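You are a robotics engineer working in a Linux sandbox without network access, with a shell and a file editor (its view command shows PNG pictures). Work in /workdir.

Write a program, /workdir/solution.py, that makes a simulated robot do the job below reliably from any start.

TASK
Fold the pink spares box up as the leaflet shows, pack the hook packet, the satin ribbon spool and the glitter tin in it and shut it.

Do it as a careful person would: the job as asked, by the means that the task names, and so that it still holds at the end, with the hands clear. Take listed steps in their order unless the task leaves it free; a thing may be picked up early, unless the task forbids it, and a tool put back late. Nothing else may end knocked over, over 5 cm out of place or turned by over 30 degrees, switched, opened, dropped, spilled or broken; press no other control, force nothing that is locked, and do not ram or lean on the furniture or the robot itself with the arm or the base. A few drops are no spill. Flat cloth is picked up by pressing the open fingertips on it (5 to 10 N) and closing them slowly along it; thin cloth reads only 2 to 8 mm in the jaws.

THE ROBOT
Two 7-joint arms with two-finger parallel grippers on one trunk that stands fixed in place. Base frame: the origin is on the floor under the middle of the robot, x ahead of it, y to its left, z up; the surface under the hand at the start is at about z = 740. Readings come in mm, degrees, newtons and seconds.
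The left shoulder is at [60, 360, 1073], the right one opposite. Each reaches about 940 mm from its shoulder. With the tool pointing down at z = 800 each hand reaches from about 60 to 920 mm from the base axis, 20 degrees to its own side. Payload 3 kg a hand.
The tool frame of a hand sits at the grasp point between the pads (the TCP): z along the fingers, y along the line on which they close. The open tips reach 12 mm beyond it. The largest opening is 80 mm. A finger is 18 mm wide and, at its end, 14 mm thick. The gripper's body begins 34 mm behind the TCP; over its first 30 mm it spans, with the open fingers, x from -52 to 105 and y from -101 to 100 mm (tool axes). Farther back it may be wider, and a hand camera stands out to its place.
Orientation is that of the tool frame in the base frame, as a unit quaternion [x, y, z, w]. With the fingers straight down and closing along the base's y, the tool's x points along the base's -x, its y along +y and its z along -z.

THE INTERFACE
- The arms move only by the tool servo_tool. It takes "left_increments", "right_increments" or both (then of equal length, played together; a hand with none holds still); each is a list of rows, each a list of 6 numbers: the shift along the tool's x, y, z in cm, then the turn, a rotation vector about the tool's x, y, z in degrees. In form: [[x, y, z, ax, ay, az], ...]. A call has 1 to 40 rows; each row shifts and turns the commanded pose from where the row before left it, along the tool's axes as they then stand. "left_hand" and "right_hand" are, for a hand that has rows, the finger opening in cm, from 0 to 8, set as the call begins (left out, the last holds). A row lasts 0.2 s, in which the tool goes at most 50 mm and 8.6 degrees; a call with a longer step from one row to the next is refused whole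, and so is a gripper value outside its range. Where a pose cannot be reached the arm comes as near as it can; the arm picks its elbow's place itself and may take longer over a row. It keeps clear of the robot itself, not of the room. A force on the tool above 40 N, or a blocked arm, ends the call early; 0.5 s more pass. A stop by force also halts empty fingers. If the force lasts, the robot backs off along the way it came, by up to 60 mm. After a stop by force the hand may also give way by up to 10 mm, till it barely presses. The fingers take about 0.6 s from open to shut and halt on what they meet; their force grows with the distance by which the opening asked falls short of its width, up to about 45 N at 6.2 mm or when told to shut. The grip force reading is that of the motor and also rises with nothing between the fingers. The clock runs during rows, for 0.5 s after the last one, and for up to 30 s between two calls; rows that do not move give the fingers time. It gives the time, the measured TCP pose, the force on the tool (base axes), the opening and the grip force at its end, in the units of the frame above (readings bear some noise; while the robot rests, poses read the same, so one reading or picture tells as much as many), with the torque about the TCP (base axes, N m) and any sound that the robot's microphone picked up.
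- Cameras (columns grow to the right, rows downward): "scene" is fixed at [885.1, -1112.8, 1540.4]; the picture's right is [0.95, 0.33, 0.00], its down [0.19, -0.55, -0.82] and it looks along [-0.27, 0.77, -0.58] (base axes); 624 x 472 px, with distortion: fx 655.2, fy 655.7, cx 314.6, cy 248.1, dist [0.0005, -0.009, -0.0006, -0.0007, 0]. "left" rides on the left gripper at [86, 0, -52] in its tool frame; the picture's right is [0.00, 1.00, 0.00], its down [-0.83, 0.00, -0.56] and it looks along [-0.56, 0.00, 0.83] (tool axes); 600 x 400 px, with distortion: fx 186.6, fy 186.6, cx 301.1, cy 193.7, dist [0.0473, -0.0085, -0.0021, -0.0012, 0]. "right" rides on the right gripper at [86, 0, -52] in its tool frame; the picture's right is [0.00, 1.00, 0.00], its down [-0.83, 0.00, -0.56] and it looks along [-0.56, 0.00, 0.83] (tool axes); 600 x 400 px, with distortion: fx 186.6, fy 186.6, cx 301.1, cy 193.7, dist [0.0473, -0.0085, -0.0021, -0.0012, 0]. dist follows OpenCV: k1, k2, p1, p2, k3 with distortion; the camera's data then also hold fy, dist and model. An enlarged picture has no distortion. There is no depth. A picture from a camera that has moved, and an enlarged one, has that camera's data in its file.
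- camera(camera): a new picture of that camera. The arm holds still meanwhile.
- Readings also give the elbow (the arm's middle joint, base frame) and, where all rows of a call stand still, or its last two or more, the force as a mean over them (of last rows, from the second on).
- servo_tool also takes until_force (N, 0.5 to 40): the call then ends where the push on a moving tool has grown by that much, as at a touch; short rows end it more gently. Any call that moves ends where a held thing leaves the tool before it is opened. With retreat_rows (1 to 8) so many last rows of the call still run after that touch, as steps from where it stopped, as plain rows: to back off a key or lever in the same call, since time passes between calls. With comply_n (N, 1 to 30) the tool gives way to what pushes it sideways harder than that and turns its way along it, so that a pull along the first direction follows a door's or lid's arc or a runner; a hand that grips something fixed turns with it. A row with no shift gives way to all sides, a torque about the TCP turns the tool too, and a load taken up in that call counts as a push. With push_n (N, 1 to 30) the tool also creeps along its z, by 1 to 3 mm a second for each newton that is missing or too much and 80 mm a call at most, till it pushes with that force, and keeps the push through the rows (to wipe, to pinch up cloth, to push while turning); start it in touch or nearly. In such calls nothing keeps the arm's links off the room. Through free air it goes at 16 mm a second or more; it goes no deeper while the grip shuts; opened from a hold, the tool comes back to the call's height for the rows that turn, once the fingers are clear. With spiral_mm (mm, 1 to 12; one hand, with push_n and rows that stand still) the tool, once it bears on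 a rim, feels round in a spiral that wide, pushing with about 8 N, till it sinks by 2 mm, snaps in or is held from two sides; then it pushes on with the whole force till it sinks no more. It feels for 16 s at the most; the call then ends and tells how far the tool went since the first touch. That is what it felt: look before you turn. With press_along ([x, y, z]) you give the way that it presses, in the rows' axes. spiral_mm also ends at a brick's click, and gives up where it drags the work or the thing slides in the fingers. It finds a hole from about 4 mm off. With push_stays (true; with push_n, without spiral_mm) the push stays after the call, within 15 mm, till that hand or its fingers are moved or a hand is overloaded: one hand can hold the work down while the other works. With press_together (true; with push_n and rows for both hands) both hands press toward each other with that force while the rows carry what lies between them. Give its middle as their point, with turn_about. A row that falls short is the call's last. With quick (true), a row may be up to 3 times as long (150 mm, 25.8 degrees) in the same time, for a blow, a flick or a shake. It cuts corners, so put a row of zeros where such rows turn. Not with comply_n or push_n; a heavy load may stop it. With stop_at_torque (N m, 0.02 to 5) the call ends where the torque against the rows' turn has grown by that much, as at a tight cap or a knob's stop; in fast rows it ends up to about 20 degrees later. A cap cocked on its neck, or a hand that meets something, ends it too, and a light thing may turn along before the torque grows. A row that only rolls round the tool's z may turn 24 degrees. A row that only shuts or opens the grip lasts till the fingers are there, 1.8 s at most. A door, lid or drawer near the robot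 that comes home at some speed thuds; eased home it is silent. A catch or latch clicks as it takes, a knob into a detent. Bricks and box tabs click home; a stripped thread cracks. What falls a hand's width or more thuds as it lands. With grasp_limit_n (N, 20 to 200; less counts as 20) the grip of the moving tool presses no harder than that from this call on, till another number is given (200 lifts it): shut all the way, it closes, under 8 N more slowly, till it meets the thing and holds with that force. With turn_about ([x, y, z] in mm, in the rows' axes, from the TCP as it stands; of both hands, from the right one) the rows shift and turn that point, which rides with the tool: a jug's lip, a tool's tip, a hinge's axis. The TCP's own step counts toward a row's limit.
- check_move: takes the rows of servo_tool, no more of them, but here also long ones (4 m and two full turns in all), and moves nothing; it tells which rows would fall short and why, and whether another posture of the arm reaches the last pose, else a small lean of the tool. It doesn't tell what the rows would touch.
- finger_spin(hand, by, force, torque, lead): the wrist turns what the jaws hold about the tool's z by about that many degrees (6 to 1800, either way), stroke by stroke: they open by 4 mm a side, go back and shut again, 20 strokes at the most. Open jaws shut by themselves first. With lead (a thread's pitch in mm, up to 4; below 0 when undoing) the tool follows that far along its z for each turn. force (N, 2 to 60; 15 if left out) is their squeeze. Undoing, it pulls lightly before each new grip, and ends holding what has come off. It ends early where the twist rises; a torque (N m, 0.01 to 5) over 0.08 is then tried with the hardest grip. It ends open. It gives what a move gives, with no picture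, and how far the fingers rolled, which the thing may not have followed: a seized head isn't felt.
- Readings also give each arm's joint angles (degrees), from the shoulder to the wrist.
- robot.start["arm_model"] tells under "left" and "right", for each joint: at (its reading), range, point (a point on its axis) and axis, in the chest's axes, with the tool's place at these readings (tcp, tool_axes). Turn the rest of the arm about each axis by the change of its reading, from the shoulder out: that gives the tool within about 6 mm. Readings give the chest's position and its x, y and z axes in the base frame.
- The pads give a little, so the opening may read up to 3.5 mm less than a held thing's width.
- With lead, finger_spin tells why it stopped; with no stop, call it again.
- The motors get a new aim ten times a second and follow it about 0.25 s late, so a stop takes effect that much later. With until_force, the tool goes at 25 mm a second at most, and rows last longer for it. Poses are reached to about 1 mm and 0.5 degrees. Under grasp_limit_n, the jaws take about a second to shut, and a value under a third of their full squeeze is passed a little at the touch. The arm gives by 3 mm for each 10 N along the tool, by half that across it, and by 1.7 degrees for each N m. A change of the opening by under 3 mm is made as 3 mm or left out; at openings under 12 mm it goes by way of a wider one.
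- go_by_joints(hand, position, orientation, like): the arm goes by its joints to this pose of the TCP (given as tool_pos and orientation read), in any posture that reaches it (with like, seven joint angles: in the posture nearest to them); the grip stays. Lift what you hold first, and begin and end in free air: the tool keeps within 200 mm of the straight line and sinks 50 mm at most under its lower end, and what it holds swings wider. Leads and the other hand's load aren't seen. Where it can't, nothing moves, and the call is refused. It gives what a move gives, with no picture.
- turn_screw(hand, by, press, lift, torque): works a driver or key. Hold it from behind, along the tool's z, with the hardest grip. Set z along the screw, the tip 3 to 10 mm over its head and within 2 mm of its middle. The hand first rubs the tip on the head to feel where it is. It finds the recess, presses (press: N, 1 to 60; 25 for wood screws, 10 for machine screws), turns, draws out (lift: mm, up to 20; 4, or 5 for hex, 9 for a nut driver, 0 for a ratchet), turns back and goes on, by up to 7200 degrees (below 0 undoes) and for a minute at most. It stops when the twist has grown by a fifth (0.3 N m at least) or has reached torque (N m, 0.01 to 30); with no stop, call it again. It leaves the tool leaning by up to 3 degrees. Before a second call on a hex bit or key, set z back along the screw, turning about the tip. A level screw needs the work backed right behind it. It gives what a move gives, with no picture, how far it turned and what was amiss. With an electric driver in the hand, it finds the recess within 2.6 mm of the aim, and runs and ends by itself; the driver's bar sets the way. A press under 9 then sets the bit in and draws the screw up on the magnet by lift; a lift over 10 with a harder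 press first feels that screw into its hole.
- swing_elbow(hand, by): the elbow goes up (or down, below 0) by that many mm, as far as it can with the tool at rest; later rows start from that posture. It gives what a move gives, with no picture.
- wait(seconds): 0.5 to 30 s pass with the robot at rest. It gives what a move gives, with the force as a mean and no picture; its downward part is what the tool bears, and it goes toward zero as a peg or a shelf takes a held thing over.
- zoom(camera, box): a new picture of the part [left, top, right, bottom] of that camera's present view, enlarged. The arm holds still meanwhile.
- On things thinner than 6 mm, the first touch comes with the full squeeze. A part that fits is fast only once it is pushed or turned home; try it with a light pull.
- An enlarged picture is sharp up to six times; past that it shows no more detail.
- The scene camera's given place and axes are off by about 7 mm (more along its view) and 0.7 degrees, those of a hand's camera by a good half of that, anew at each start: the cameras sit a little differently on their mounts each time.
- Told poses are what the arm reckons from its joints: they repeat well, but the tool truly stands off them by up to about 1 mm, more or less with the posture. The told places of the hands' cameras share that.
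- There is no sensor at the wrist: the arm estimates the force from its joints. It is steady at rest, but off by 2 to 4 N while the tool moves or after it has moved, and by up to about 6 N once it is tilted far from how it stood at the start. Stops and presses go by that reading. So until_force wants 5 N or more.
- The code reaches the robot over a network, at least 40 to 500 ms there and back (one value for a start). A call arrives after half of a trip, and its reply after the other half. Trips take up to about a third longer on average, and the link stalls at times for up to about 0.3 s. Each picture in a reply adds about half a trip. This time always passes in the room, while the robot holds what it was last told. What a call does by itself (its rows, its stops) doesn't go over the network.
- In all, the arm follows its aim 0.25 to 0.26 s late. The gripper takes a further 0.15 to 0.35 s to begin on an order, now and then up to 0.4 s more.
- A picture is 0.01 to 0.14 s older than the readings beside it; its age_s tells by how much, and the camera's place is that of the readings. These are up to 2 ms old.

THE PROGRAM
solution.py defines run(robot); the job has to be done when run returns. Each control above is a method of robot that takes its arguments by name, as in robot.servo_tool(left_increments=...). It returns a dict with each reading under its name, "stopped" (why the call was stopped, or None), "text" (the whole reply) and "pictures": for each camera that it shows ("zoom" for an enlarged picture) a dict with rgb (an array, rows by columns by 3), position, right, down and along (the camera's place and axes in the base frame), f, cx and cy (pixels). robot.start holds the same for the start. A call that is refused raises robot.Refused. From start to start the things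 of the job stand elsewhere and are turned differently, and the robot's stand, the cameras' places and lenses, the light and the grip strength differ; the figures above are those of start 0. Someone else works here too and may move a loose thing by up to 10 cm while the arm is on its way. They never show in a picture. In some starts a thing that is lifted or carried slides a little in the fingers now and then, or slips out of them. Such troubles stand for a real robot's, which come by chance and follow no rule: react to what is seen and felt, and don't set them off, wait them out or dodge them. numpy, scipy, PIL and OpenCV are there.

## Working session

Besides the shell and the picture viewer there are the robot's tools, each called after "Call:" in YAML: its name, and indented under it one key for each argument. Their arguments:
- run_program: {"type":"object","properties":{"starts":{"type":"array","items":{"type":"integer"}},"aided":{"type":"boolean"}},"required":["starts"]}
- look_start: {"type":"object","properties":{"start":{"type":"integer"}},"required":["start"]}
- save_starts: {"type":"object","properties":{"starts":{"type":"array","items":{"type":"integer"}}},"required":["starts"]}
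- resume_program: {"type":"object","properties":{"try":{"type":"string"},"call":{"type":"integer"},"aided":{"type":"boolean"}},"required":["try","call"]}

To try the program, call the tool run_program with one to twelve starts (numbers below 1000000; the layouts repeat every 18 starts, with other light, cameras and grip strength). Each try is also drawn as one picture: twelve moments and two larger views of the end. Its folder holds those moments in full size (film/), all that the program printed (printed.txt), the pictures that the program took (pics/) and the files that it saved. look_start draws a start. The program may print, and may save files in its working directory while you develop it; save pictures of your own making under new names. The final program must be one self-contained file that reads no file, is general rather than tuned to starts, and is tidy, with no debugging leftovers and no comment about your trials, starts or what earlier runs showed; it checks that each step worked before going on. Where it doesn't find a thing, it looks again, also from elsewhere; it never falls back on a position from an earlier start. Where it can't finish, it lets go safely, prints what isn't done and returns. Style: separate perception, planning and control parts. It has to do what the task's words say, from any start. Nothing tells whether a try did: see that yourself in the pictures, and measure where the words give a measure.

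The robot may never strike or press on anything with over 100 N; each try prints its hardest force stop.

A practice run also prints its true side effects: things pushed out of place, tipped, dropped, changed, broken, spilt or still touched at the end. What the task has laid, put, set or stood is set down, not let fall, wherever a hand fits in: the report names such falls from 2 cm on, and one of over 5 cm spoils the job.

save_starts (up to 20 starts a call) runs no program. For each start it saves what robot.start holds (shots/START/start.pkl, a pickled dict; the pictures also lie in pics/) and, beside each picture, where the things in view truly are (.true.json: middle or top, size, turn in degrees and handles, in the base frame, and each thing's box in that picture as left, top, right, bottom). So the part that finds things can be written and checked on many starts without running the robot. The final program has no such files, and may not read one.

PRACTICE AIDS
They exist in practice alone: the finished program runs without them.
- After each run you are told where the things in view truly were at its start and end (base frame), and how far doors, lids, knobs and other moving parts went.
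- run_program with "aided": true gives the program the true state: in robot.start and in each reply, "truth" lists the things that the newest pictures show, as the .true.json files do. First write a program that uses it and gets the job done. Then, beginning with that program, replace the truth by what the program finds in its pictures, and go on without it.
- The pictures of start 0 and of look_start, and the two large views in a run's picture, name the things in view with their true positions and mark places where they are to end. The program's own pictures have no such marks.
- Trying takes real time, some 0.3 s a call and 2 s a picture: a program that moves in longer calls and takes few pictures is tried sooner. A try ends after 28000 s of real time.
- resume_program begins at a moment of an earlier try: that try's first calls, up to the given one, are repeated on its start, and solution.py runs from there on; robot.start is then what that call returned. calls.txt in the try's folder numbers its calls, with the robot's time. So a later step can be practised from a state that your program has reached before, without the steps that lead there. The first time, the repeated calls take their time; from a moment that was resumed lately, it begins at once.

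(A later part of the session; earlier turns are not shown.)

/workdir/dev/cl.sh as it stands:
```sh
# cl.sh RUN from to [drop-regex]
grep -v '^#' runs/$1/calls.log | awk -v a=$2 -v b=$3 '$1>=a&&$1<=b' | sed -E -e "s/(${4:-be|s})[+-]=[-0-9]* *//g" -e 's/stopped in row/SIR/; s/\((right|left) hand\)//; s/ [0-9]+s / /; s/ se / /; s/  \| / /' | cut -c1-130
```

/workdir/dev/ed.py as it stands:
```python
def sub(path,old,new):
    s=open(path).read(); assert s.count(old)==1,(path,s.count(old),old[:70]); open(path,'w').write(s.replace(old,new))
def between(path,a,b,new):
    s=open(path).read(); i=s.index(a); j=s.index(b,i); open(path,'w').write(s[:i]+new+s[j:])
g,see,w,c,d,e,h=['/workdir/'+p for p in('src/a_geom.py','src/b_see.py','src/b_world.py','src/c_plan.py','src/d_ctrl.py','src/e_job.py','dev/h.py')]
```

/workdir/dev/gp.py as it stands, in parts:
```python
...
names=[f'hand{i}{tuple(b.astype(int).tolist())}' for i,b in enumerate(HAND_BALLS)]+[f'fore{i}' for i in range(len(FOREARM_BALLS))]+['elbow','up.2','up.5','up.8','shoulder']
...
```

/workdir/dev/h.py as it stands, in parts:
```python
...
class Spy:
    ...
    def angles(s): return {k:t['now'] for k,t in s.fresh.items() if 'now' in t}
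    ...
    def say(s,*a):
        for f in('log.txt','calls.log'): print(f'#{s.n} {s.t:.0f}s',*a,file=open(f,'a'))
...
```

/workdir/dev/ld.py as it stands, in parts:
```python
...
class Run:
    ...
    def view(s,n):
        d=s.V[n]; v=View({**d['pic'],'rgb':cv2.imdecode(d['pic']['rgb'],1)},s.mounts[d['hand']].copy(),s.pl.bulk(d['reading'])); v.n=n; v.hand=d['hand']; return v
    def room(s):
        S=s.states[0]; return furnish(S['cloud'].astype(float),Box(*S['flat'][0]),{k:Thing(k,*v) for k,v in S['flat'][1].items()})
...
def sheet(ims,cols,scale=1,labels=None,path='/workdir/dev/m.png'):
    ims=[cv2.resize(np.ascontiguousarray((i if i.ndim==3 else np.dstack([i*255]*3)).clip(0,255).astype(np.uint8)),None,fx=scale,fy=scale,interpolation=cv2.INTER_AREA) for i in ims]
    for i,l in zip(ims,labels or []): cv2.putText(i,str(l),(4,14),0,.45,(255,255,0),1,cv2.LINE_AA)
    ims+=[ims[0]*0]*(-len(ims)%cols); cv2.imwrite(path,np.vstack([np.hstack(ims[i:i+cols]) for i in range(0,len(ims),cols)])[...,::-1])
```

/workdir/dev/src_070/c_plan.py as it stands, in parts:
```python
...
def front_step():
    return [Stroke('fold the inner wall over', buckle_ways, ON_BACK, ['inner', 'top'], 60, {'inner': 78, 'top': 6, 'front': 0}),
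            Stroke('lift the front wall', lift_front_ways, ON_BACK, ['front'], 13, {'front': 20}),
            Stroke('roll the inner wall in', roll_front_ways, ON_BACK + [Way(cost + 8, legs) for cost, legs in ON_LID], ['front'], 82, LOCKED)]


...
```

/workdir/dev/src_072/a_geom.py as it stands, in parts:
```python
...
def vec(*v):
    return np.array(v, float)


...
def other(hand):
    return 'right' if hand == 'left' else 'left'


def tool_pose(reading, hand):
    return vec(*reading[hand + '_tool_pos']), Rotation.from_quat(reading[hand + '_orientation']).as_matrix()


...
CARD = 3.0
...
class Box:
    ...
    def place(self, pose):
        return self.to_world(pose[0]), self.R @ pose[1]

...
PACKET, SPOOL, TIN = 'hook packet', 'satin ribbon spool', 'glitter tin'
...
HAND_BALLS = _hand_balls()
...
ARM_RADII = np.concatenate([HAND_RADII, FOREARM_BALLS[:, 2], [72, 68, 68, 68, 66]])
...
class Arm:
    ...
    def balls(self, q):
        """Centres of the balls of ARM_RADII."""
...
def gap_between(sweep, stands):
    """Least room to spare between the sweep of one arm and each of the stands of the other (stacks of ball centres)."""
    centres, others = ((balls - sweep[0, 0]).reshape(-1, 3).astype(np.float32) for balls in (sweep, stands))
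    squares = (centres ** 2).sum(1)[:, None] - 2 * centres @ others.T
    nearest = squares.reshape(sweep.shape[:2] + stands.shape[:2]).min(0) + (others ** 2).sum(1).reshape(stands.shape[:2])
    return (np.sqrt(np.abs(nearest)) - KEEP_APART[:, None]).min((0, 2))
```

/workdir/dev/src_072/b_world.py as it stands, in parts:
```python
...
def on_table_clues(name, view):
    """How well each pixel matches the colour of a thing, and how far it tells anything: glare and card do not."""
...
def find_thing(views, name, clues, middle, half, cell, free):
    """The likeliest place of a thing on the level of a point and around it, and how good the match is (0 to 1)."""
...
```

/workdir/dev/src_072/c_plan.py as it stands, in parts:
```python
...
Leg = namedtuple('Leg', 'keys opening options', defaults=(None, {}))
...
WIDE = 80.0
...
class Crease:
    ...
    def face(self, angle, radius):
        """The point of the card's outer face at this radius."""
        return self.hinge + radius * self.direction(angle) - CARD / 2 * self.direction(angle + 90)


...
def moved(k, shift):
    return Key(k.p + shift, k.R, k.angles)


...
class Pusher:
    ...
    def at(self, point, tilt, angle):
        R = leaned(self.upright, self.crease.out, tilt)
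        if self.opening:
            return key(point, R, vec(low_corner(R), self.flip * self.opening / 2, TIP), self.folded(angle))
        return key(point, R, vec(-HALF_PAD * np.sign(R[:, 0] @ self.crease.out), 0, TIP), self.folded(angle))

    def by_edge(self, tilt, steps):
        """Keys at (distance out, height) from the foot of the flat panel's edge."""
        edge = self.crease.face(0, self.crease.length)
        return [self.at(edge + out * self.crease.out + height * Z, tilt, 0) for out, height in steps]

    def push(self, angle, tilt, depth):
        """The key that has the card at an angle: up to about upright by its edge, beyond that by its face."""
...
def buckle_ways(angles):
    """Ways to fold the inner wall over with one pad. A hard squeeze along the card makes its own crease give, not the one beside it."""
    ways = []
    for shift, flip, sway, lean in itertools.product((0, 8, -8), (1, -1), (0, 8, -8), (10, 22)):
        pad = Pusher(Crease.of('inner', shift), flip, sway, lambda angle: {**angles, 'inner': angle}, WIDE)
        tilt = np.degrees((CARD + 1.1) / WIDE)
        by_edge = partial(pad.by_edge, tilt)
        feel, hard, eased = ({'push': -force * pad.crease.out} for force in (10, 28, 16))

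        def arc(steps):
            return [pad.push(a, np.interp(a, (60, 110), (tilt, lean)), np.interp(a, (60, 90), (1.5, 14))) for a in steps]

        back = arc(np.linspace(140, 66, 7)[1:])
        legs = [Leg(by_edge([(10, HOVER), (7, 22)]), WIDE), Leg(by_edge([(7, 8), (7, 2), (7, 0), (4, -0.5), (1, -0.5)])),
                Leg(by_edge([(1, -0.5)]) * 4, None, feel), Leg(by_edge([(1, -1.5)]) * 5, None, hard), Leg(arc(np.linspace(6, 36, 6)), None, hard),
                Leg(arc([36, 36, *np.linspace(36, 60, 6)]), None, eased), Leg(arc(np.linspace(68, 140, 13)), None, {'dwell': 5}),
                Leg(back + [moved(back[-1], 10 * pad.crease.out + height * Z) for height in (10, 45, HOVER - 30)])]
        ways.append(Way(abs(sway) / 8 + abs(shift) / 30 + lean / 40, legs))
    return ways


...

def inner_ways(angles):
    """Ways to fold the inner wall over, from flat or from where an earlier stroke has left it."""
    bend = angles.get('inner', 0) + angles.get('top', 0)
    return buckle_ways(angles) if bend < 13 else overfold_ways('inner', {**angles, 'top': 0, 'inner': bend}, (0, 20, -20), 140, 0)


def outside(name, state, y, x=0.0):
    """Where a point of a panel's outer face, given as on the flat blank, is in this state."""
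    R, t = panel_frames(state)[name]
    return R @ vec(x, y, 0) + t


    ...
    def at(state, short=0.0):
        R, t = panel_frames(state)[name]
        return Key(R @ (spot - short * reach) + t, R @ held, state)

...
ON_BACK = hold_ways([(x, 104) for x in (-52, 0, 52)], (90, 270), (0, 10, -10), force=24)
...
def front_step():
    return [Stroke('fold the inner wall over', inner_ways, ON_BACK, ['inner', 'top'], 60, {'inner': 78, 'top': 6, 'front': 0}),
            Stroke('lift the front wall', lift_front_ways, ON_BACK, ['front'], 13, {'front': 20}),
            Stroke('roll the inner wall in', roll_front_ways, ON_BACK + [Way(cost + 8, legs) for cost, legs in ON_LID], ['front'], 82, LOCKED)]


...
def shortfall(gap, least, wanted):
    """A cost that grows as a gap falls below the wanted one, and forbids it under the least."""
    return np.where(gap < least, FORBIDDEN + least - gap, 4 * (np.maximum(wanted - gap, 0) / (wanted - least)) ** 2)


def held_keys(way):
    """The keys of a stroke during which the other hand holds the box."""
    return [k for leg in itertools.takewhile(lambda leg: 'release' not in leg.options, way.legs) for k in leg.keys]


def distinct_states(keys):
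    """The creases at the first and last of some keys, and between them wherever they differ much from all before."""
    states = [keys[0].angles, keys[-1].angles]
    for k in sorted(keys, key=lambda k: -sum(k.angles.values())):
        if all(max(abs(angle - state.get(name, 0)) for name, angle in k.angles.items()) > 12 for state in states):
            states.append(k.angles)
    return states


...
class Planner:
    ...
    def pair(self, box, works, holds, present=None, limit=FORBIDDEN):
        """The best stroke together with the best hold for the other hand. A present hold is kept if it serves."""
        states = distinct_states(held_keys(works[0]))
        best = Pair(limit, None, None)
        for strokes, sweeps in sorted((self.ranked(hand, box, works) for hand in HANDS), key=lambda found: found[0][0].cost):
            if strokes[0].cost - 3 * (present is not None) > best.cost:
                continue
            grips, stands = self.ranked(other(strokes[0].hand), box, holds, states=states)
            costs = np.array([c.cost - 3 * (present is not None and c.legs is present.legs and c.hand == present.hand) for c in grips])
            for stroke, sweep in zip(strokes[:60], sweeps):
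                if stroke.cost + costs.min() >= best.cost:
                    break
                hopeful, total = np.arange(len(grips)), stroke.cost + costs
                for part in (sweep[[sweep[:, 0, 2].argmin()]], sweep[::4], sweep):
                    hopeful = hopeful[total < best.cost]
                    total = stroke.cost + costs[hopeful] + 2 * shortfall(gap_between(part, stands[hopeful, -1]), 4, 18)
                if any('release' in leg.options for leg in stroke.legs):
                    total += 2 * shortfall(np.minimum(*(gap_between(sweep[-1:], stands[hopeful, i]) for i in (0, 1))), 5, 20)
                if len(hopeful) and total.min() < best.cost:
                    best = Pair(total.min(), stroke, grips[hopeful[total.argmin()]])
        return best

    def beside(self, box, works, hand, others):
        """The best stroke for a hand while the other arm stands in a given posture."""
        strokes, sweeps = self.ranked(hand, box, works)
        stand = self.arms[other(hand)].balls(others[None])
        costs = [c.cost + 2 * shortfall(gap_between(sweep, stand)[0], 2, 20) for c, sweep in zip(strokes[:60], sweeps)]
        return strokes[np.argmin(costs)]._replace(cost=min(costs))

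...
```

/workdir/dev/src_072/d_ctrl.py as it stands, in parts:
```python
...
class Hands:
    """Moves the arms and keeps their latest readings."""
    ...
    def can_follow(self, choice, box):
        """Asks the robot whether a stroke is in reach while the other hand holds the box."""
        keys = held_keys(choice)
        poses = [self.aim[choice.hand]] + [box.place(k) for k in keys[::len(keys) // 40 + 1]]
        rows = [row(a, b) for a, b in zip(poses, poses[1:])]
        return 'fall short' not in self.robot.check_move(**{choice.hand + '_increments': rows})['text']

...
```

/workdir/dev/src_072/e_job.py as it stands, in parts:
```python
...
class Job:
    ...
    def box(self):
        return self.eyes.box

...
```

View /workdir/runs/072_start68/film.png

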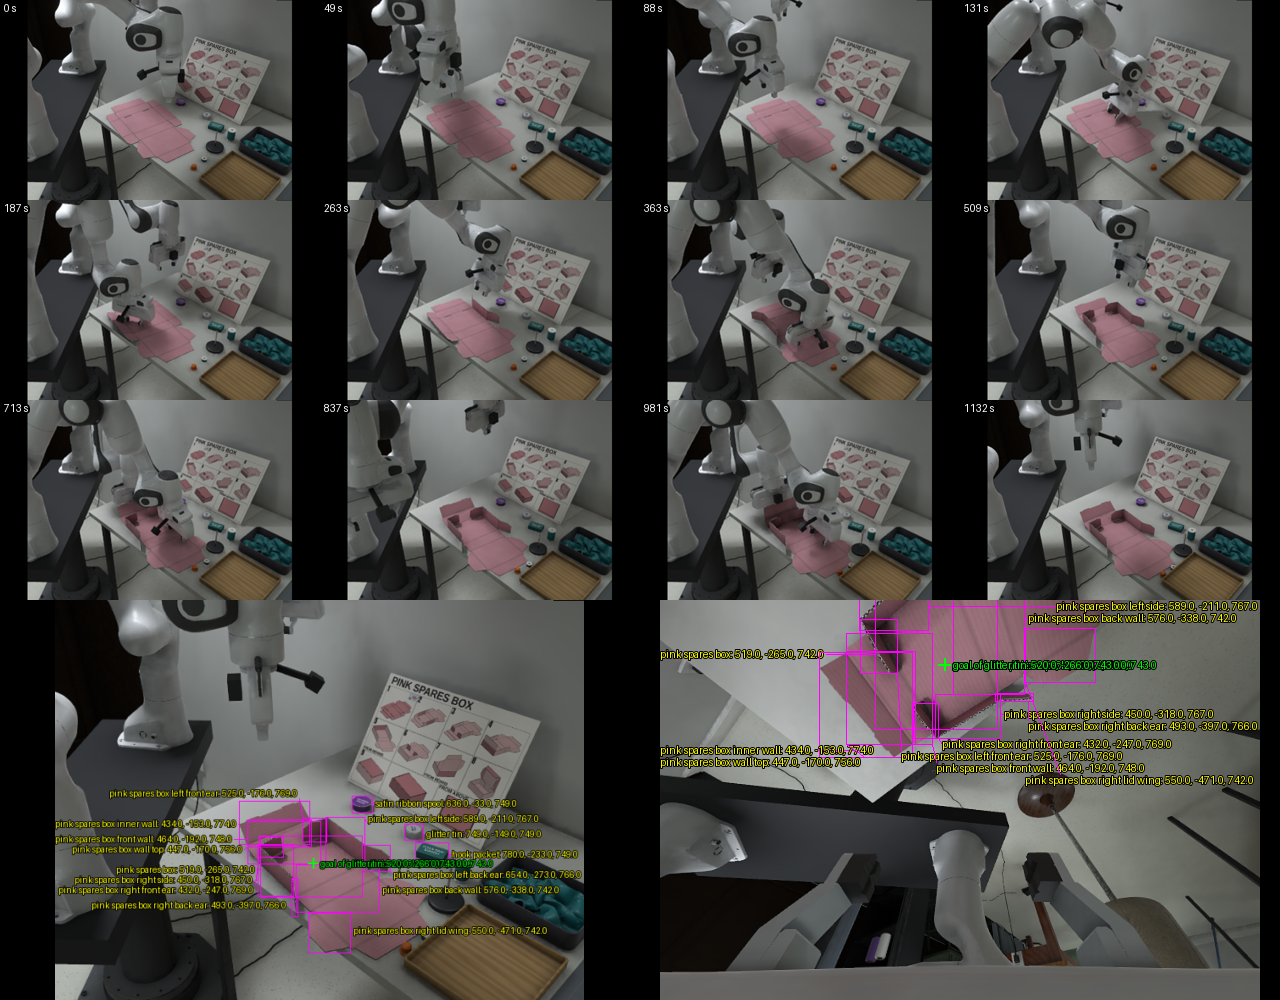

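```bash
cd /workdir/dev && export OMP_NUM_THREADS=1 OPENBLAS_NUM_THREADS=1 && cat >> gp.py <<'E'
p,R=tool_pose(rd,'left'); n=len(HAND_BALLS)
for j in range(n,n+6): print(names[j],(B[j]-p)@R,ARM_RADII[j])
for run,n in (('070_start68',None),):
    r=Run(run); print([ (k,d['hand']) for k,d in r.V.items() if 200<k<222])
E
python gp.py | tail -8; sh cl.sh 2>/dev/null; cd ..; grep -n "meet" runs/070_start68/calls.log | cut -c1-150 | head -3; for s in 84 89; do echo == $s; grep -v "see\|  ok" runs/072_start$s/log.txt | sed -n '/PICK/,$p' | cut -c1-160; done
```

```text
   hand9(0, 81, -53, 20) hand16(0, 75, -87, 27) 38 raw 38
fore0 [-144.6  188.4 -148.8] 52.0
fore1 [-117.6  152.4 -151.2] 55.0
fore2 [ -86.5  110.9 -154. ] 53.0
fore3 [-100.2  116.8 -207.9] 52.0
fore4 [-117.   125.7 -266.5] 54.0
fore5 [-134.9  136.2 -325. ] 58.0
[(205, 'left'), (215, 'left'), (216, 'right')]
205:213 471s se l 13 [-9 -102 60] F [-3 -7 10] w80 H28 left hand out of reach, approa:row 1 (row 1: the arm would meet the other arm; short by 4.0 mm 
206:#213 471s ! l left hand out of reach, approa:row 1 (row 1: the arm would meet the other arm; short by 4.0 mm and 2.0 degrees)
207:214 472s se l 4 [-9 -102 60] F [-2 -7 10] w80 H28 left hand out of reach, approa:row 1 (row 1: the arm would meet the other arm; short by 8.0 mm a
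== 84
#571 1055s PICK hook packet
#574 1066s   spot hook True [821 -225] [820 -224 749]
#579 1074s    ('right', (1, 0)) cost 1 36.8
#587 1084s   in box hook [43 -2] [43 -0 12]
#587 1084s PICK satin ribbon spool
#592 1096s   spot sati True [582 -21] [582 -18 749]
#597 1104s    ('left', (0, 0)) cost 1 48.9
#599 1107s ! l heard:thud
#600 1109s   SLIP at [151 43 128]
#607 1118s   in box sati None [154 45 9]
#618 1138s   in box sati None [154 45 9]
#618 1138s   spot sati True [577 -15] [577 -15 749]
#618 1138s PICK satin ribbon spool
#621 1146s   spot sati True [577 -18] [577 -15 749]
#626 1154s    ('left', (0, 0)) cost 1 48.9
#635 1165s   in box sati [-22 30] [-22 31 12]
#635 1165s PICK glitter tin
#641 1178s   spot glit True [704 -92] [704 -90 749]
#646 1186s    ('right', (0, 0)) cost 1 39.2
#647 1189s ! r heard:thud
#648 1191s   SLIP at [103 -94 108]
#655 1202s   in box glit None [142 -52 9]
#663 1214s   in box glit None [142 -52 9]
#663 1214s   spot glit False
#665 1216s   spot glit True [668 -47] [670 -46 749]
#665 1216s PICK glitter tin
#671 1229s   spot glit False
#671 1229s    None cost 1 None
#678 1239s   spot glit True [669 -47] [670 -46 749]
#678 1239s PICK glitter tin
#684 1248s   spot glit False
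#684 1248s    None cost 1 None
#691 1258s   spot glit True [668 -48] [670 -46 749]
#691 1258s PICK glitter tin
#697 1268s   spot glit False
#697 1268s    None cost 1 None
#704 1278s   spot glit True [669 -48] [670 -46 749]
#704 1278s PICK glitter tin
#710 1288s   spot glit False
#710 1288s    None cost 1 None
#717 1298s   spot glit True [669 -48] [670 -46 749]
#717 1298s PICK glitter tin
#723 1308s   spot glit False
#723 1308s    None cost 1 None
#730 1318s   spot glit True [669 -47] [670 -46 749]
#730 1318s PICK glitter tin
#736 1329s   spot glit False
#736 1329s    None cost 1 None
#743 1339s   spot glit True [669 -47] [670 -46 749]
#743 1339s PICK glitter tin
#749 1349s   spot glit False
#749 1349s    None cost 1 None
#756 1359s   spot glit True [669 -47] [670 -46 749]
#756 1359s PICK glitter tin
#762 1369s   spot glit False
#762 1369s    None cost 1 None
#769 1379s   spot glit True [669 -49] [670 -46 749]
#769 1379s PICK glitter tin
#775 1389s   spot glit False
#775 1389s    None cost 1 None
#775 1389s UNFINISHED could not get the glitter tin into the box
#778 1394s end real 2328
== 89
#472 887s PICK hook packet
#476 900s   spot hook True [867 -83] [867 -83 749]
#481 908s    ('right', (0, -28)) cost 4 58.8
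#490 923s   in box hook [-11 29] [-13 30 12]
#490 923s PICK satin ribbon spool
#492 929s   spot sati True [668 168] [664 166 749]
#497 938s    ('left', (0, 0)) cost 1 48.8
#502 947s ! l heard:thud
#503 950s   SLIP at [134 255 231]
#510 959s   in box sati None [131 256 9]
#518 976s   in box sati None [131 256 9]
#518 976s   spot sati False
#520 978s   spot sati True [627 172] [623 170 749]
#520 978s PICK satin ribbon spool
#522 985s   spot sati True [622 168] [623 170 749]
#527 993s    ('left', (0, 0)) cost 1 48.8
#534 1003s   in box sati [-14 -18] [-15 -16 12]
#534 1003s PICK glitter tin
#538 1010s   spot glit True [779 8] [777 10 749]
#542 1016s    ('left', (0, 11)) cost 2 39.2
#545 1022s   SLIP at [178 43 107]
#552 1029s   in box glit None [170 40 21]
#560 1044s   in box glit None [170 40 21]
#560 1044s   spot glit False
#562 1047s   spot glit False
#568 1057s   spot glit False
#574 1069s   spot glit False
#579 1079s   spot glit False
#581 1081s   spot glit True [1067 -408] [746 -11 761]
#581 1081s PICK glitter tin
#581 1081s UNFINISHED the glitter tin cannot be reached, or has no room in the box
#583 1086s end real 1991
```

```bash
cd /workdir && cat src/b_world.py; cat dev/slip.py; cat mk.sh
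```

```text
# ======================================================================== perception: the room

def stereo_points(views):
    """Points of the room on which the first picture and the others of the same camera agree."""
    first, (position, axes) = views[0], views[0].camera()
    detail = [np.log(cv2.GaussianBlur(view.rgb, (0, 0), 0.8).clip(0) + 25) for view in views]
    nearness = np.linspace(1 / 1600, 1 / 150, 130)
    costs = np.empty((len(nearness),) + first.clear.shape, np.float16)
    for i, near in enumerate(nearness):
        total, count = 0, 0
        for view, image in zip(views[1:], detail[1:]):
            there, turned = view.camera()
            homography = view.K @ turned.T @ (axes + near * np.outer(position - there, Z)) @ np.linalg.inv(first.K)
            both = cv2.warpPerspective(np.dstack([image, view.clear.astype(np.float32)]), homography, first.size,
                                       flags=cv2.INTER_LINEAR | cv2.WARP_INVERSE_MAP)
            difference = cv2.transform(both[..., :3] - detail[0], np.full((1, 3), 1 / 3))
            mean = cv2.blur(difference, (5, 5))
            seen = cv2.erode(both[..., 3], np.ones((5, 5))) > 0.99
            total, count = total + seen * (cv2.blur(difference ** 2, (5, 5)) - 0.9 * mean ** 2), count + seen
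        costs[i] = np.where(count >= 2, total / np.maximum(count, 1), 1)
    best = costs.argmin(0).clip(1, len(nearness) - 2)
    before, least, after = (np.take_along_axis(costs, best[None] + k, 0)[0].astype(float) for k in (-1, 0, 1))
    sure = (np.maximum(before, after) < 1) & (costs[0] < 1) & (cv2.erode(first.clear.astype(np.uint8), np.ones((5, 5))) > 0)
    for i, rival in enumerate(costs):
        sure &= (np.abs(best - i) <= 4) | (rival > 3 * least + 4e-4)
    step = best + 0.5 * (before - after) / np.maximum(before + after - 2 * least, 1e-9)
    rows, columns = np.nonzero(sure)
    depth = 1 / np.interp(step[sure], np.arange(len(nearness)), nearness)
    return position + first.rays(np.column_stack([columns, rows]).astype(float)) * depth[:, None]


def room_points(sets):
    """The stereo points of some sets of views that lie close to several points found from other views."""
    clouds, kept = [stereo_points(views[k:] + views[:k]) for views in sets for k in (0, 2)], []
    for i, cloud in enumerate(clouds):
        others = cKDTree(np.concatenate(clouds[:i] + clouds[i + 1:]))
        kept.append(cloud[others.query(cloud, k=[4], distance_upper_bound=7)[0][:, 0] < 7])
    return np.concatenate(kept)


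def find_leaflet(points):
    """The leaflet on its stand and the wall at its back, from the largest sloping plane among the points."""
    points = points[(points[:, 2] > TABLE_Z + 12) & (points[:, 2] < TABLE_Z + 300) & (np.abs(points[:, :2] - (700, 0)) < 700).all(1)]
    high = points[points[:, 2] > TABLE_Z + 100]
    if len(high) < 200:
        return []
    trios = high[np.random.default_rng(0).integers(len(high), size=(400, 3))]
    normals = np.cross(trios[:, 1] - trios[:, 0], trios[:, 2] - trios[:, 0])
    normals /= np.linalg.norm(normals, axis=1, keepdims=True) + 1e-9
    support = (np.abs(points[::8] @ normals.T - (trios[:, 0] * normals).sum(1)) < 6).sum(0) * (np.abs(np.abs(normals[:, 2]) - 0.45) < 0.25)
    middle, normal = trios[support.argmax(), 0], normals[support.argmax()]
    for _ in range(3):
        sheet = points[np.abs((points - middle) @ normal) < 8]
        sheet = sheet[np.linalg.norm(sheet - np.median(sheet, 0), axis=1) < 400]
        middle, normal = sheet.mean(0), np.linalg.eigh(np.cov(sheet.T))[1][:, 0]
    normal = normal * np.sign(normal[2])
    along = unit(np.cross(Z, normal))
    up = np.cross(normal, along)
    low, high = np.percentile((sheet - middle) @ along, (0.3, 99.7))
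    width = max(high - low, 2 * LEAFLET[0] - (high - low))
    foot = middle + along * (low + high) / 2 + up * (TABLE_Z - middle[2]) / up[2]
    level = np.column_stack([along, np.cross(Z, along), Z])
    return [Block(foot + up * LEAFLET[1] / 2, np.column_stack([along, up, normal]), (width, LEAFLET[1], 6)),
            Block(foot + up * LEAFLET[1] + level @ vec(0, 204, 0), level, (3000, 400, 2000))]


def furnish(points, box, things):
    """The room as the points show it."""
    height, fixtures = points[:, 2] - TABLE_Z, find_leaflet(points)
    apart = distance_to_card(box.from_world(points) * (1, 1, 0), box.angles) > 12
    near = apart & (np.abs(points[:, :2] - (700, 0)) < 600).all(1)
    standing = near & (height > 9) & (height < 150)
    for known in fixtures + list(things.values()):
        standing &= known.distance(points) > 16
    level = np.concatenate([points[near & (np.abs(height) < 6)], box.to_world(PANELS['base'].outline * 1.2)])
    room = Room(fixtures + [Clutter(points[standing])], cv2.boxPoints(cv2.minAreaRect(level[:, :2].astype(np.float32))))
    room.things = things
    return room


# ======================================================================== perception: the things

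def on_table_clues(name, view):
    """How well each pixel matches the colour of a thing, and how far it tells anything: glare and card do not."""
    if name == TIN:         # only a little bluer than the table
        grey = ramp(np.abs(view.warm + 0.015), 0.085, 0.055) * ramp(view.blue, 0.17, 0.13) * ramp(view.light, -0.85, -0.65)
        return np.clip(view.blue / 0.06, -0.5, 1.2) * grey, view.clear * (1 - view.pink)
    if name == SPOOL:
        match = ramp(view.blue, 0.08, 0.2) * ramp(view.warm, 0, 0.04)
    else:
        match = ramp(view.warm, -0.06, -0.2) * ramp(view.blue, -0.02, 0.03)
    match = np.maximum(match, ndimage.binary_fill_holes(match > 0.5) & (match <= 0.5))
    beside = cv2.dilate(match, np.ones((31, 31)))
    return match, view.clear * np.maximum(match, (1 - view.pink) * (1 - beside * ramp(view.light, 0.1, 0.25)))


def in_box_clues(box, others, view):
    """Which pixels are not card, and which of them show the floor of the box where no other thing lies."""
    pixels = np.mgrid[:view.size[0], :view.size[1]].T.astype(float)
    with np.errstate(all='ignore'):
        tops, feet = (view.on_level(pixels, box.origin[2] + CARD + height) for height in (THING_HEIGHT, 0))
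    eye, axes = view.camera()
    known = view.clear & (cast(view, box, pixels)[0] > (tops - eye) @ axes[:, 2]) & (np.abs(box.from_world(tops)[..., :2]) < (90, 70)).all(-1)
    for thing, level in itertools.product(others, (tops, feet)):
        known &= thing.beyond_outline(box.from_world(level)) > 2
    return 1 - view.pink, cv2.erode(known.astype(np.uint8), np.ones((5, 5)))


def find_thing(views, name, clues, middle, half, cell, free):
    """The likeliest place of a thing on the level of a point and around it, and how good the match is (0 to 1)."""
    plan, z = Plan(middle, half + 48, cell), middle[2]
    spots = np.concatenate([plan.corner + cell * np.mgrid[:plan.count, :plan.count].T, np.full((plan.count, plan.count, 1), z)], -1)
    total, weights, known = 0, 1e-6, 0
    for view in views:
        images = np.dstack(clues(view))
        levels = [plan.warp(view, images, level) for level in [z + THING_HEIGHT] + [z] * (name != TIN)]
        colour, telling = np.min(levels, 0)[..., 0], levels[0][..., 1]
        weight = telling * (300 / np.linalg.norm(spots - view.camera()[0], axis=-1)) ** 3
        total, weights, known = total + weight * colour, weights + weight, np.maximum(known, telling)
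    evidence = np.dstack([known * total / weights, known]).astype(np.float32)
    yaws = np.arange(0, 180, 3.0) if name == PACKET else [0.0]
    around = cell * (np.mgrid[:2 * int(48 / cell) + 1, :2 * int(48 / cell) + 1].T - int(48 / cell))

    def mean_in(shape):
        sums = cv2.filter2D(evidence, -1, shape / shape.sum(), borderType=cv2.BORDER_CONSTANT)
        return 1.2 * sums[..., 0] / (sums[..., 1] + 0.2)

    scores = []
    for yaw in yaws:
        beyond = Thing(name, np.zeros(3), yaw).beyond_outline(around)
        inside = ramp(beyond, cell / 2, -cell / 2)
        scores.append(mean_in(inside) - mean_in(ramp(beyond, 12, 8) - inside))
    scores = np.array(scores) * (free(spots) & (np.abs(spots - middle).max(-1) <= half))
    i, row, column = np.unravel_index(scores.argmax(), scores.shape)
    return Thing(name, spots[row, column], yaws[i]), scores.max()

# ---- practice only: lets a carried thing go on the way, to try the recovery
_put=Job.put; _glide=Hands.glide; CARRY={}
def put(J,name,transfer):
    rng=np.random.default_rng(int(abs(J.box.origin[0])*100))
    if name not in CARRY: CARRY[name]=1; CARRY['at']=rng.uniform(0,1) if rng.uniform()<.75 else None
    try: return _put(J,name,transfer)
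    finally: CARRY['at']=None
def glide(H,hand,line,pace):
    f=CARRY.get('at')
    if f is None or pace!=35 or len(line)<2: return _glide(H,hand,line,pace)
    CARRY['at']=None; k=max(1,int(f*len(line))); _glide(H,hand,line[:k],pace)
    H.servo(hand,[H.aim[hand]]*3,80); H.servo(hand,[H.aim[hand]]*3,0); H.robot.say('  SLIP at',iv(H.robot.job.box.from_world(H.aim[hand][0])))
    return _glide(H,hand,line[k-1:],pace)
Job.put=put; Hands.glide=glide
#!/bin/bash
# ./mk.sh CHEAT [LAST] [run_dir step]: practice build
cd /workdir; { cat src/[a-e]_*.py; echo "CHEAT=${1:-0}; LAST=${2:-99}"; [ -n "$3" ] && python3 dev/state.py $3 $4; cat dev/h.py $EXTRA; } > solution.py; python3 -m py_compile solution.py
```

```bash
cd /workdir/dev && export OMP_NUM_THREADS=1 OPENBLAS_NUM_THREADS=1 && cat > t1.py <<'E'
exec(open('/workdir/dev/ld.py').read())
ims=[];lab=[]
for run,ns in (('072_start84',(641,665,671)),('072_start89',(552,560,562))):
    r=Run(run); room=r.room()
    for n in ns:
        v=r.view(n); c=on_table_clues(TIN,v); ims+=[v.rgb,(c[0]*c[1]).clip(0,1)]
        t=r.V[n]['things'].get(TIN); mid=vec(*t['centre'][:2],740) if t else vec(700,0,740)
        th,m=find_thing([v],TIN,partial(on_table_clues,TIN),mid,130,3.0,lambda s:np.ones(s.shape[:-1],bool)); print(run,n,th.foot,round(m,2),mid,t and {k:t[k] for k in t if k not in('name','centre')})
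        lab+=[n,'']
sheet([ims[i] for i in (0,2,4,1,3,5,6,8,10)],3,0.8)
E
python t1.py
```

```text
072_start84 641 [703. -91. 740.] 0.89 [704. -90. 740.] {'size': [41.0, 41.0, 18.0], 'yaw': -34.0, 'tilt': 0, 'foot_top_z': [740.0, 758.0]}
072_start84 665 [669. -47. 740.] 0.73 [670. -46. 740.] {'size': [41.0, 41.0, 18.0], 'yaw': 117.0, 'tilt': 180, 'foot_top_z': [740.0, 758.0]}
072_start84 671 [795. -29. 740.] 0.26 [670. -46. 740.] {'size': [41.0, 41.0, 18.0], 'yaw': 117.0, 'tilt': 180, 'foot_top_z': [740.0, 758.0]}
072_start89 552 [847. -12. 740.] 0.13 [746. -11. 740.] {'size': [41.0, 41.0, 18.0], 'yaw': -42.0, 'tilt': 98, 'foot_top_z': [731.0, 790.0]}
072_start89 560 [ 709. -141.  740.] 0.12 [746. -11. 740.] {'size': [41.0, 41.0, 18.0], 'yaw': -42.0, 'tilt': 98, 'foot_top_z': [731.0, 790.0]}
072_start89 562 [616. -99. 740.] 0.25 [746. -11. 740.] {'size': [41.0, 41.0, 18.0], 'yaw': -42.0, 'tilt': 98, 'foot_top_z': [731.0, 790.0]}
```

View /workdir/dev/m.png

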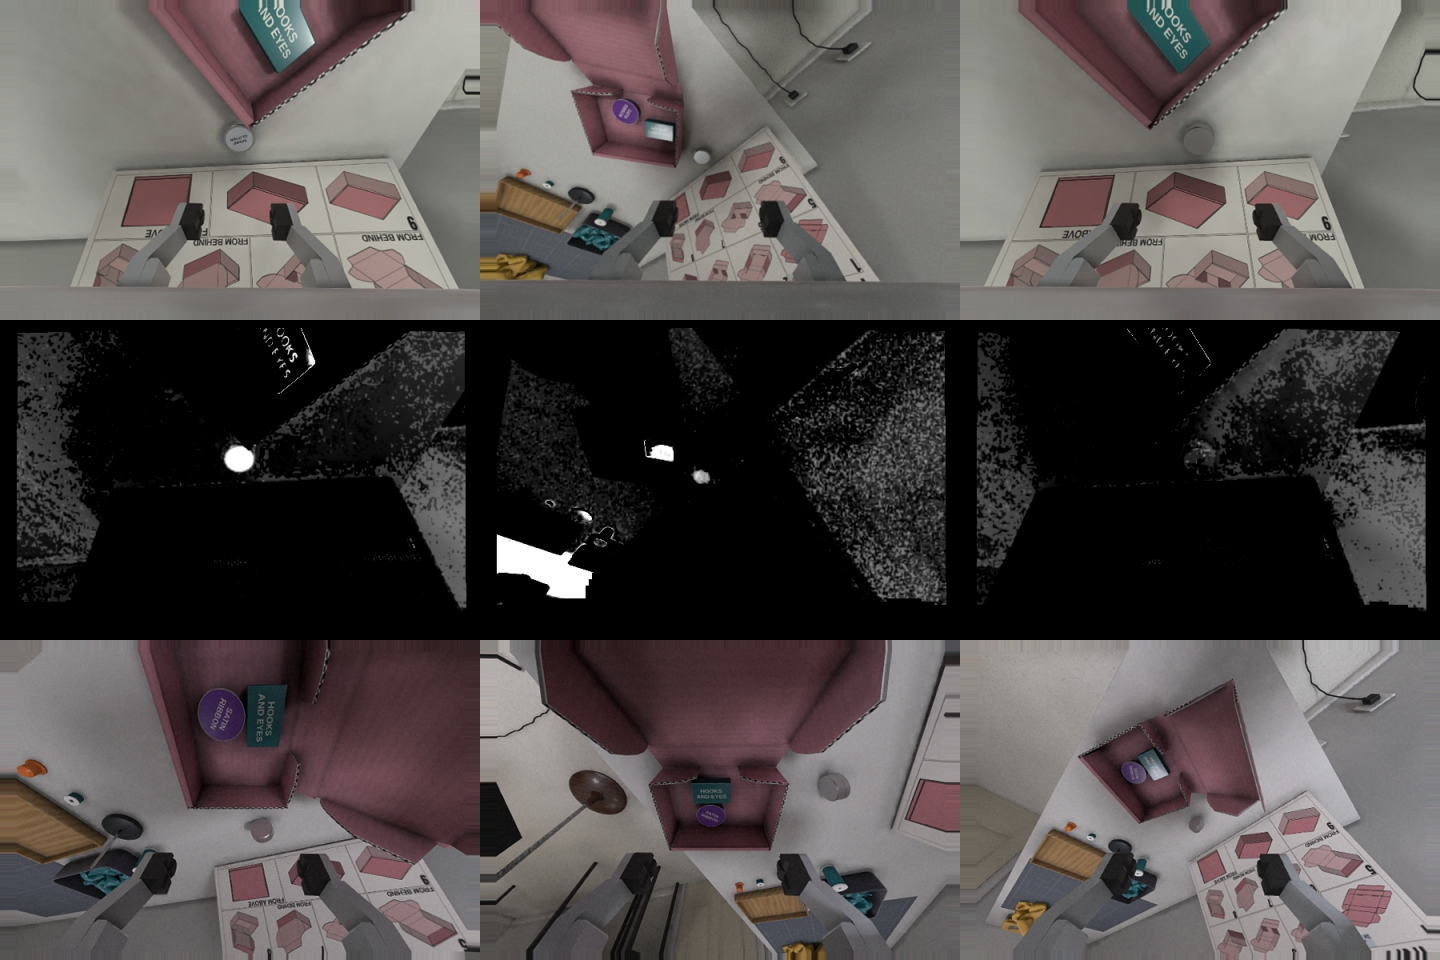

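```bash
cd /workdir/dev && export OMP_NUM_THREADS=1 OPENBLAS_NUM_THREADS=1 && cat > e1.py <<'E'
from ed import *
sub(c,'''    def by_edge(self, tilt, steps):
        """Keys at (distance out, height) from the foot of the flat panel's edge."""
        edge = self.crease.face(0, self.crease.length)
        return [self.at(edge + out * self.crease.out + height * Z, tilt, 0) for out, height in steps]
''','''    def by_edge(self, tilt, steps, angle=0, depth=0):
        """Keys at (distance out, height) from the one that touches the panel's edge."""
        return [moved(self.push(angle, tilt, depth), out * self.crease.out + height * Z) for out, height in steps]
''')
sub(c,'''    """Ways to fold the inner wall over with one pad. A hard squeeze along the card makes its own crease give, not the one beside it."""
    ways = []
''','''    """Ways to fold the inner wall over with one pad. A hard squeeze along the card makes its own crease give, not the one beside it."""
    bend = angles.get('inner', 0) + angles.get('top', 0)        # left by an earlier stroke
    ways, bend = [], bend * (bend > 8)
    deeper, most = min(bend / 5, 6), np.interp(bend, (25, 55), (28, 7))
''')
sub(c,'''lambda angle: {**angles, 'inner': angle}, WIDE)
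        tilt = np.degrees((CARD + 1.1) / WIDE)
        by_edge = partial(pad.by_edge, tilt)
        feel, hard, eased = ({'push': -force * pad.crease.out} for force in (10, 28, 16))

        def arc(steps):
            return [pad.push(a, np.interp(a, (60, 110), (tilt, lean)), np.interp(a, (60, 90), (1.5, 14))) for a in steps]
''','''lambda angle: {**angles, 'top': 0, 'inner': angle}, WIDE)
        tilt = np.degrees((CARD + 1.1) / WIDE)
        by_edge = partial(pad.by_edge, tilt, angle=bend, depth=deeper)
        feel, hard, eased = ({'push': -min(force, most) * pad.crease.out} for force in (10, 28, 16))

        def arc(steps):
            return [pad.push(a, np.interp(a, (60, 110), (tilt, lean)), np.interp(a, (60, 90), (1.5 + deeper, 14))) for a in np.maximum(steps, bend)]
''')
between(c,'def inner_ways(angles):','def outside(name','')
sub(c,"inner_ways, ON_BACK","buckle_ways, ON_BACK")
sub(c,'''def distinct_states(keys):''','''def overshoot(way):
    """How much farther than planned a stroke may take the hand, since its pushes shift the box a little."""
    return max((leg.options.get('push', np.zeros(3)) for leg in way.legs), key=np.linalg.norm) / 4


def distinct_states(keys):''')
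sub(c,'''        states = distinct_states(held_keys(works[0]))
''','''        states, slack = distinct_states(held_keys(works[0])), np.linalg.norm(overshoot(works[0]))
''')
sub(c,"gap_between(part, stands[hopeful, -1]), 4, 18)","gap_between(part, stands[hopeful, -1]) - slack, 4, 18)")
sub(c,'''        stand = self.arms[other(hand)].balls(others[None])
        costs = [c.cost + 2 * shortfall(gap_between(sweep, stand)[0], 2, 20)''','''        stand, slack = self.arms[other(hand)].balls(others[None]), np.linalg.norm(overshoot(works[0]))
        costs = [c.cost + 2 * shortfall(gap_between(sweep, stand)[0] - slack, 2, 20)''')
sub(d,"[box.place(k) for k in keys[::len(keys) // 40 + 1]]","[box.place(moved(k, overshoot(choice))) for k in keys[::len(keys) // 40 + 1]]")
E
cat ed.py; python e1.py; grep -n "def outside" -B4 ../src/c_plan.py; cat s5.py
```

```text
def sub(path,old,new):
    s=open(path).read(); assert s.count(old)==1,(path,s.count(old),old[:70]); open(path,'w').write(s.replace(old,new))
def between(path,a,b,new):
    s=open(path).read(); i=s.index(a); j=s.index(b,i); open(path,'w').write(s[:i]+new+s[j:])
g,see,w,c,d,e,h=['/workdir/'+p for p in('src/a_geom.py','src/b_see.py','src/b_world.py','src/c_plan.py','src/d_ctrl.py','src/e_job.py','dev/h.py')]
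160-        ways.append(Way(abs(lean - 12) / 20 + abs(shift - shifts[0]) / 60, legs))
161-    return ways
162-
163-
164:def outside(name, state, y, x=0.0):
"""offline plan check on surveyed rooms: python3 dev/s5.py N.."""
exec(open('/workdir/dev/ld.py').read())
LOUD=int(os.environ.get('LOUD',99))
def walk(n):
    pl,b=world(n); out=[]; t=time.time()
    def step(S):
        nonlocal b
        S=list(itertools.dropwhile(lambda s:s.done(b),S))
        t0=time.time(); m=pl.better_place(b,lambda bb,lim:pl.strain(bb,S,lim))
        if m: b=b.changed(shift=m[0],turn=m[1]); out.append(f'MOVE{m[0][:2].round()}{m[1]}({m[2].cost:.0f})')
        for s in S:
            p=pl.pair(b,s.ways(b.angles),s.holds); out.append(f"{s.creases[0].replace('front ear','fe').replace('back ear','be').replace('side','s').replace('wing','w') if s is S[0] else ''}:{p.cost:.0f}{p.work.hand[0] if p.work else ''}"+(explain(pl,b,p) if p.cost>LOUD and p.work else '')); b=b.changed(s.leaves)
        if time.time()-t0>15: out.append(f'[{time.time()-t0:.0f}s]')
    for S in folding_steps(): step(S)
    packed={}; lay=0
    for k in SHAPES:
        r=pl.transfer(b,pl.room.things[k],packed,lay)
        if r.cost>22:
            m=pl.better_spot(b,pl.room.things[k],packed,lay)
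            if m: out.append(f'FETCH{m[0][:2].round()}({m[1].cost:.0f})'); pl.room.things[k].foot=pl.room.things[k].foot+m[0]; r=pl.transfer(b,pl.room.things[k],packed,lay)
        if r.grip is None: out.append(k+' NO SLOT'); continue
        c,g,pick,slots=r; lay=g.across if k==PACKET else lay; packed[k]=slots[0][1]; del pl.room.things[k]
        out.append(f'{k[:4]}:{pick.cost:.0f}+{c-pick.cost:.0f}{pick.hand[0]}/{g.across},{g.lean},s{slots[0][0]:.0f}')
    step(SHUT); print(n,*out,f'{time.time()-t:.0f}s',flush=True)
if __name__=='__main__':
    for n in sys.argv[1:]: walk(n)
```

```bash
cd /workdir/dev && export OMP_NUM_THREADS=1 OPENBLAS_NUM_THREADS=1 && cat > cut.py <<'E'

# ---- practice only: cuts the first buckle stroke short
_follow=Hands.follow; CUT={}
def follow(H,hand,box,legs):
    if not CUT and len(legs)==8 and np.linalg.norm(legs[3].options.get('push',0))>27:
        CUT['k']=k=int(abs(box.origin[0])*10)%4
        if k:
            _follow(H,hand,box,legs[:5] if k==1 else legs[:6] if k==2 else legs[:6]+[Leg(legs[6].keys[:4])]); H.robot.say('  CUT',k); return False
    return _follow(H,hand,box,legs)
Hands.follow=follow
E
(timeout 500 python s5.py 14 2 12 0 1 3 4 5 6 > o1.txt &) ; timeout 500 python s5.py 7 8 9 10 11 13 15 16 17 > o2.txt; sleep 20; cat o1.txt o2.txt
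```

```text
14 MOVE[-40.   0.]0(0) s+:4r s-:4l :2l s+:4r fe+:2l fe-:1l inner:1l :1l :5l be+:1r be-:1l w+:7r w-:7r flap:4r :3r w-:4r MOVE[-28. -28.]0(0) w+:2r back:1r :0r hook:1+0r/1,11,s0 sati:0+1l/0,0,s0 glit:0+1r/0,0,s0 lid:3r 31s
2 s+:3r s-:3l :1l s+:2r fe+:2l fe-:1l inner:1l :1l :4l be+:2r be-:1l MOVE[-28. -28.]0(0) w+:4r w-:9r flap:2r :2r w-:2r w+:3r back:1r :0r hook:0+1r/0,0,s0 sati:0+1r/0,0,s0 glit:7+0r/0,-28,s0 lid:3r 31s
12 s+:3l s-:3r :1r s+:1l fe+:1r fe-:0r inner:2r :2r :5r be+:3l be-:3r w+:9l MOVE[85.  0.]0(0) w-:6r flap:9l :3l w-:5r w+:1l back:1l :2l hook:0+1r/1,0,s0 sati:0+1l/0,0,s0 glit:0+1r/0,0,s0 lid:3l 39s
0 s+:4r s-:8r :5r s+:2r MOVE[28. 28.]0(0) fe+:3r fe-:0r inner:1r :1r :4r be+:2r be-:1r w+:5l w-:5r flap:3l :1l w-:2r w+:4l back:3l :1l hook:0+1r/0,0,s0 sati:0+1r/0,0,s0 glit:0+1r/0,0,s0 MOVE[28. 28.]0(0) lid:7l 33s
1 s+:2l s-:3r :0r s+:1l fe+:2l fe-:0r inner:1r :0r :3r be+:5l be-:7r w+:10l MOVE[ -0. -85.]0(0) w-:7r MOVE[ -0. -40.]0(0) flap:3l :2l w-:1r w+:1l back:2l :4r hook:1+1l/1,0,s0 sati:1+0r/0,11,s0 glit:0+1l/0,0,s0 lid:5r 41s
3 s+:3l s-:2r :1r s+:2l fe+:1r fe-:0r inner:1r :0r :4r be+:2r be-:2r w+:6l w-:11r flap:4l :1l w-:8l w+:1l back:1l :2l hook:0+1l/0,0,s0 sati:0+1r/0,0,s0 glit:0+1r/0,0,s0 lid:4l 31s
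4 s+:3l s-:5r :3r s+:1l fe+:1r fe-:0r inner:1r :0r :4r be+:2r be-:2r w+:4l w-:7r MOVE[-28. -28.]0(0) flap:5l :1l w-:3l w+:2l back:1l :4l hook:0+1r/0,0,s0 sati:0+1r/0,0,s0 glit:0+1r/0,0,s0 MOVE[28. 28.]0(0) lid:6l 39s
5 s+:2l s-:3r :0r s+:1l fe+:1l fe-:0r inner:2l :1r :5r be+:2l be-:4r w+:7l w-:11r MOVE[ -0. -85.]0(0) flap:15r :3r [18s] w-:1r w+:3l back:2r :6r hook:1+0l/0,-11,s0 sati:0+1l/0,0,s0 glit:0+1l/0,0,s0 MOVE[-40.   0.]0(0) lid:3r 48s
6 s+:3l s-:3r :1r s+:1l fe+:1r fe-:0r inner:1r :1r :4r be+:3r be-:1r w+:8l MOVE[40.  0.]0(0) w-:13r flap:4l :3l w-:4r w+:0l back:1l :2l hook:0+1r/1,0,s0 sati:0+1l/0,0,s0 glit:0+1l/0,0,s0 lid:2l 34s
7 s+:3l s-:2r :1r s+:0l fe+:2l fe-:0r inner:2r :1r :6r be+:2l be-:2r w+:4l MOVE[40.  0.]0(0) w-:6r MOVE[-28. -28.]0(0) flap:7r :3l w-:1r w+:1l back:1l :2l hook:7+0r/0,-35,s0 sati:0+1l/0,0,s0 glit:4+0l/0,-28,s0 MOVE[28. 28.]0(0) lid:4l 42s
8 s+:3l s-:3r :3r s+:2l fe+:1r fe-:0r inner:1r :1r :4r be+:2r be-:1r w+:5l w-:9r flap:6l :3l w-:5r w+:1l MOVE[28. 28.]0(0) back:2l :2l hook:1+0r/0,11,s0 sati:0+1r/0,0,s0 glit:0+1r/0,0,s0 MOVE[28. 28.]0(0) lid:4l 35s
9 s+:3l s-:4r :2r s+:5r fe+:1r fe-:1r inner:1r :0r :4r be+:3r be-:1r w+:4l w-:6r flap:2l :1l w-:2r w+:3l back:3l :3l hook:1+1r/0,0,s0 sati:2+0r/0,11,s0 glit:1+1l/0,0,s0 lid:4l 31s
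10 s+:3l s-:3r :1r s+:0l fe+:1r fe-:0r inner:1r :1r :5r be+:3r be-:1r MOVE[-40.   0.]0(0) w+:13l MOVE[85.  0.]0(0) w-:5r MOVE[-28. -28.]0(0) flap:12r :3l w-:2r w+:0l back:1l :2l hook:0+1r/0,0,s0 sati:0+1r/0,0,s0 glit:0+1r/0,0,s0 lid:3l 52s
11 s+:2l s-:9r :2r MOVE[28. 28.]0(0) s+:5l fe+:2r fe-:0r inner:1r :1r :4r be+:2r be-:1r w+:3l w-:5r flap:2l :1l w-:2r w+:2l back:3l :2l hook:3+0r/1,-21,s0 sati:0+1l/0,0,s0 glit:6+0r/0,-35,s0 MOVE[28. 28.]0(0) lid:3l 35s
13 s+:2l MOVE[ -0. -40.]0(0) s-:13r :3r s+:1l fe+:2r fe-:0r inner:1r :1r :4r be+:2r be-:1r w+:5l MOVE[40.  0.]0(0) w-:5r flap:2l :1l w-:1r w+:1l MOVE[ 0. 40.]0(0) back:2l :4l hook:0+1r/0,0,s0 sati:0+1r/0,0,s0 glit:3+0r/0,-21,s0 MOVE[28. 28.]20(0) lid:3l 48s
15 s+:3l s-:3r :1r s+:1l fe+:1r fe-:0r inner:1r :2r :6r be+:3r be-:1r w+:8l MOVE[40.  0.]0(0) w-:8r flap:4l :3l w-:3r w+:0l back:1l :2l hook:0+1r/0,0,s0 sati:0+1l/0,0,s0 glit:0+1l/0,0,s0 lid:3l 33s
16 s+:2l s-:3r :1r s+:2l fe+:1r fe-:0r inner:1r :1r :4r be+:2r be-:1r w+:3l w-:5r MOVE[ -0. -40.]0(0) flap:8l :1l w-:2r w+:4l MOVE[28. 28.]0(0) back:7l :2l FETCH[-66. -24.](2) hook:1+0r/0,-11,s0 sati:2+0r/0,11,s0 glit:1+1r/0,11,s0 MOVE[60. 60.]0(0) lid:4l 60s
17 s+:3l s-:3r :2r s+:2l fe+:1r fe-:0r inner:1r :1r :4r be+:3r be-:1r w+:4l w-:5r flap:2l :1l w-:2r w+:3l back:1l :3l hook:4+0r/0,-28,s0 sati:0+1l/0,0,s0 glit:1+1l/0,11,s0 lid:4l 32s
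```

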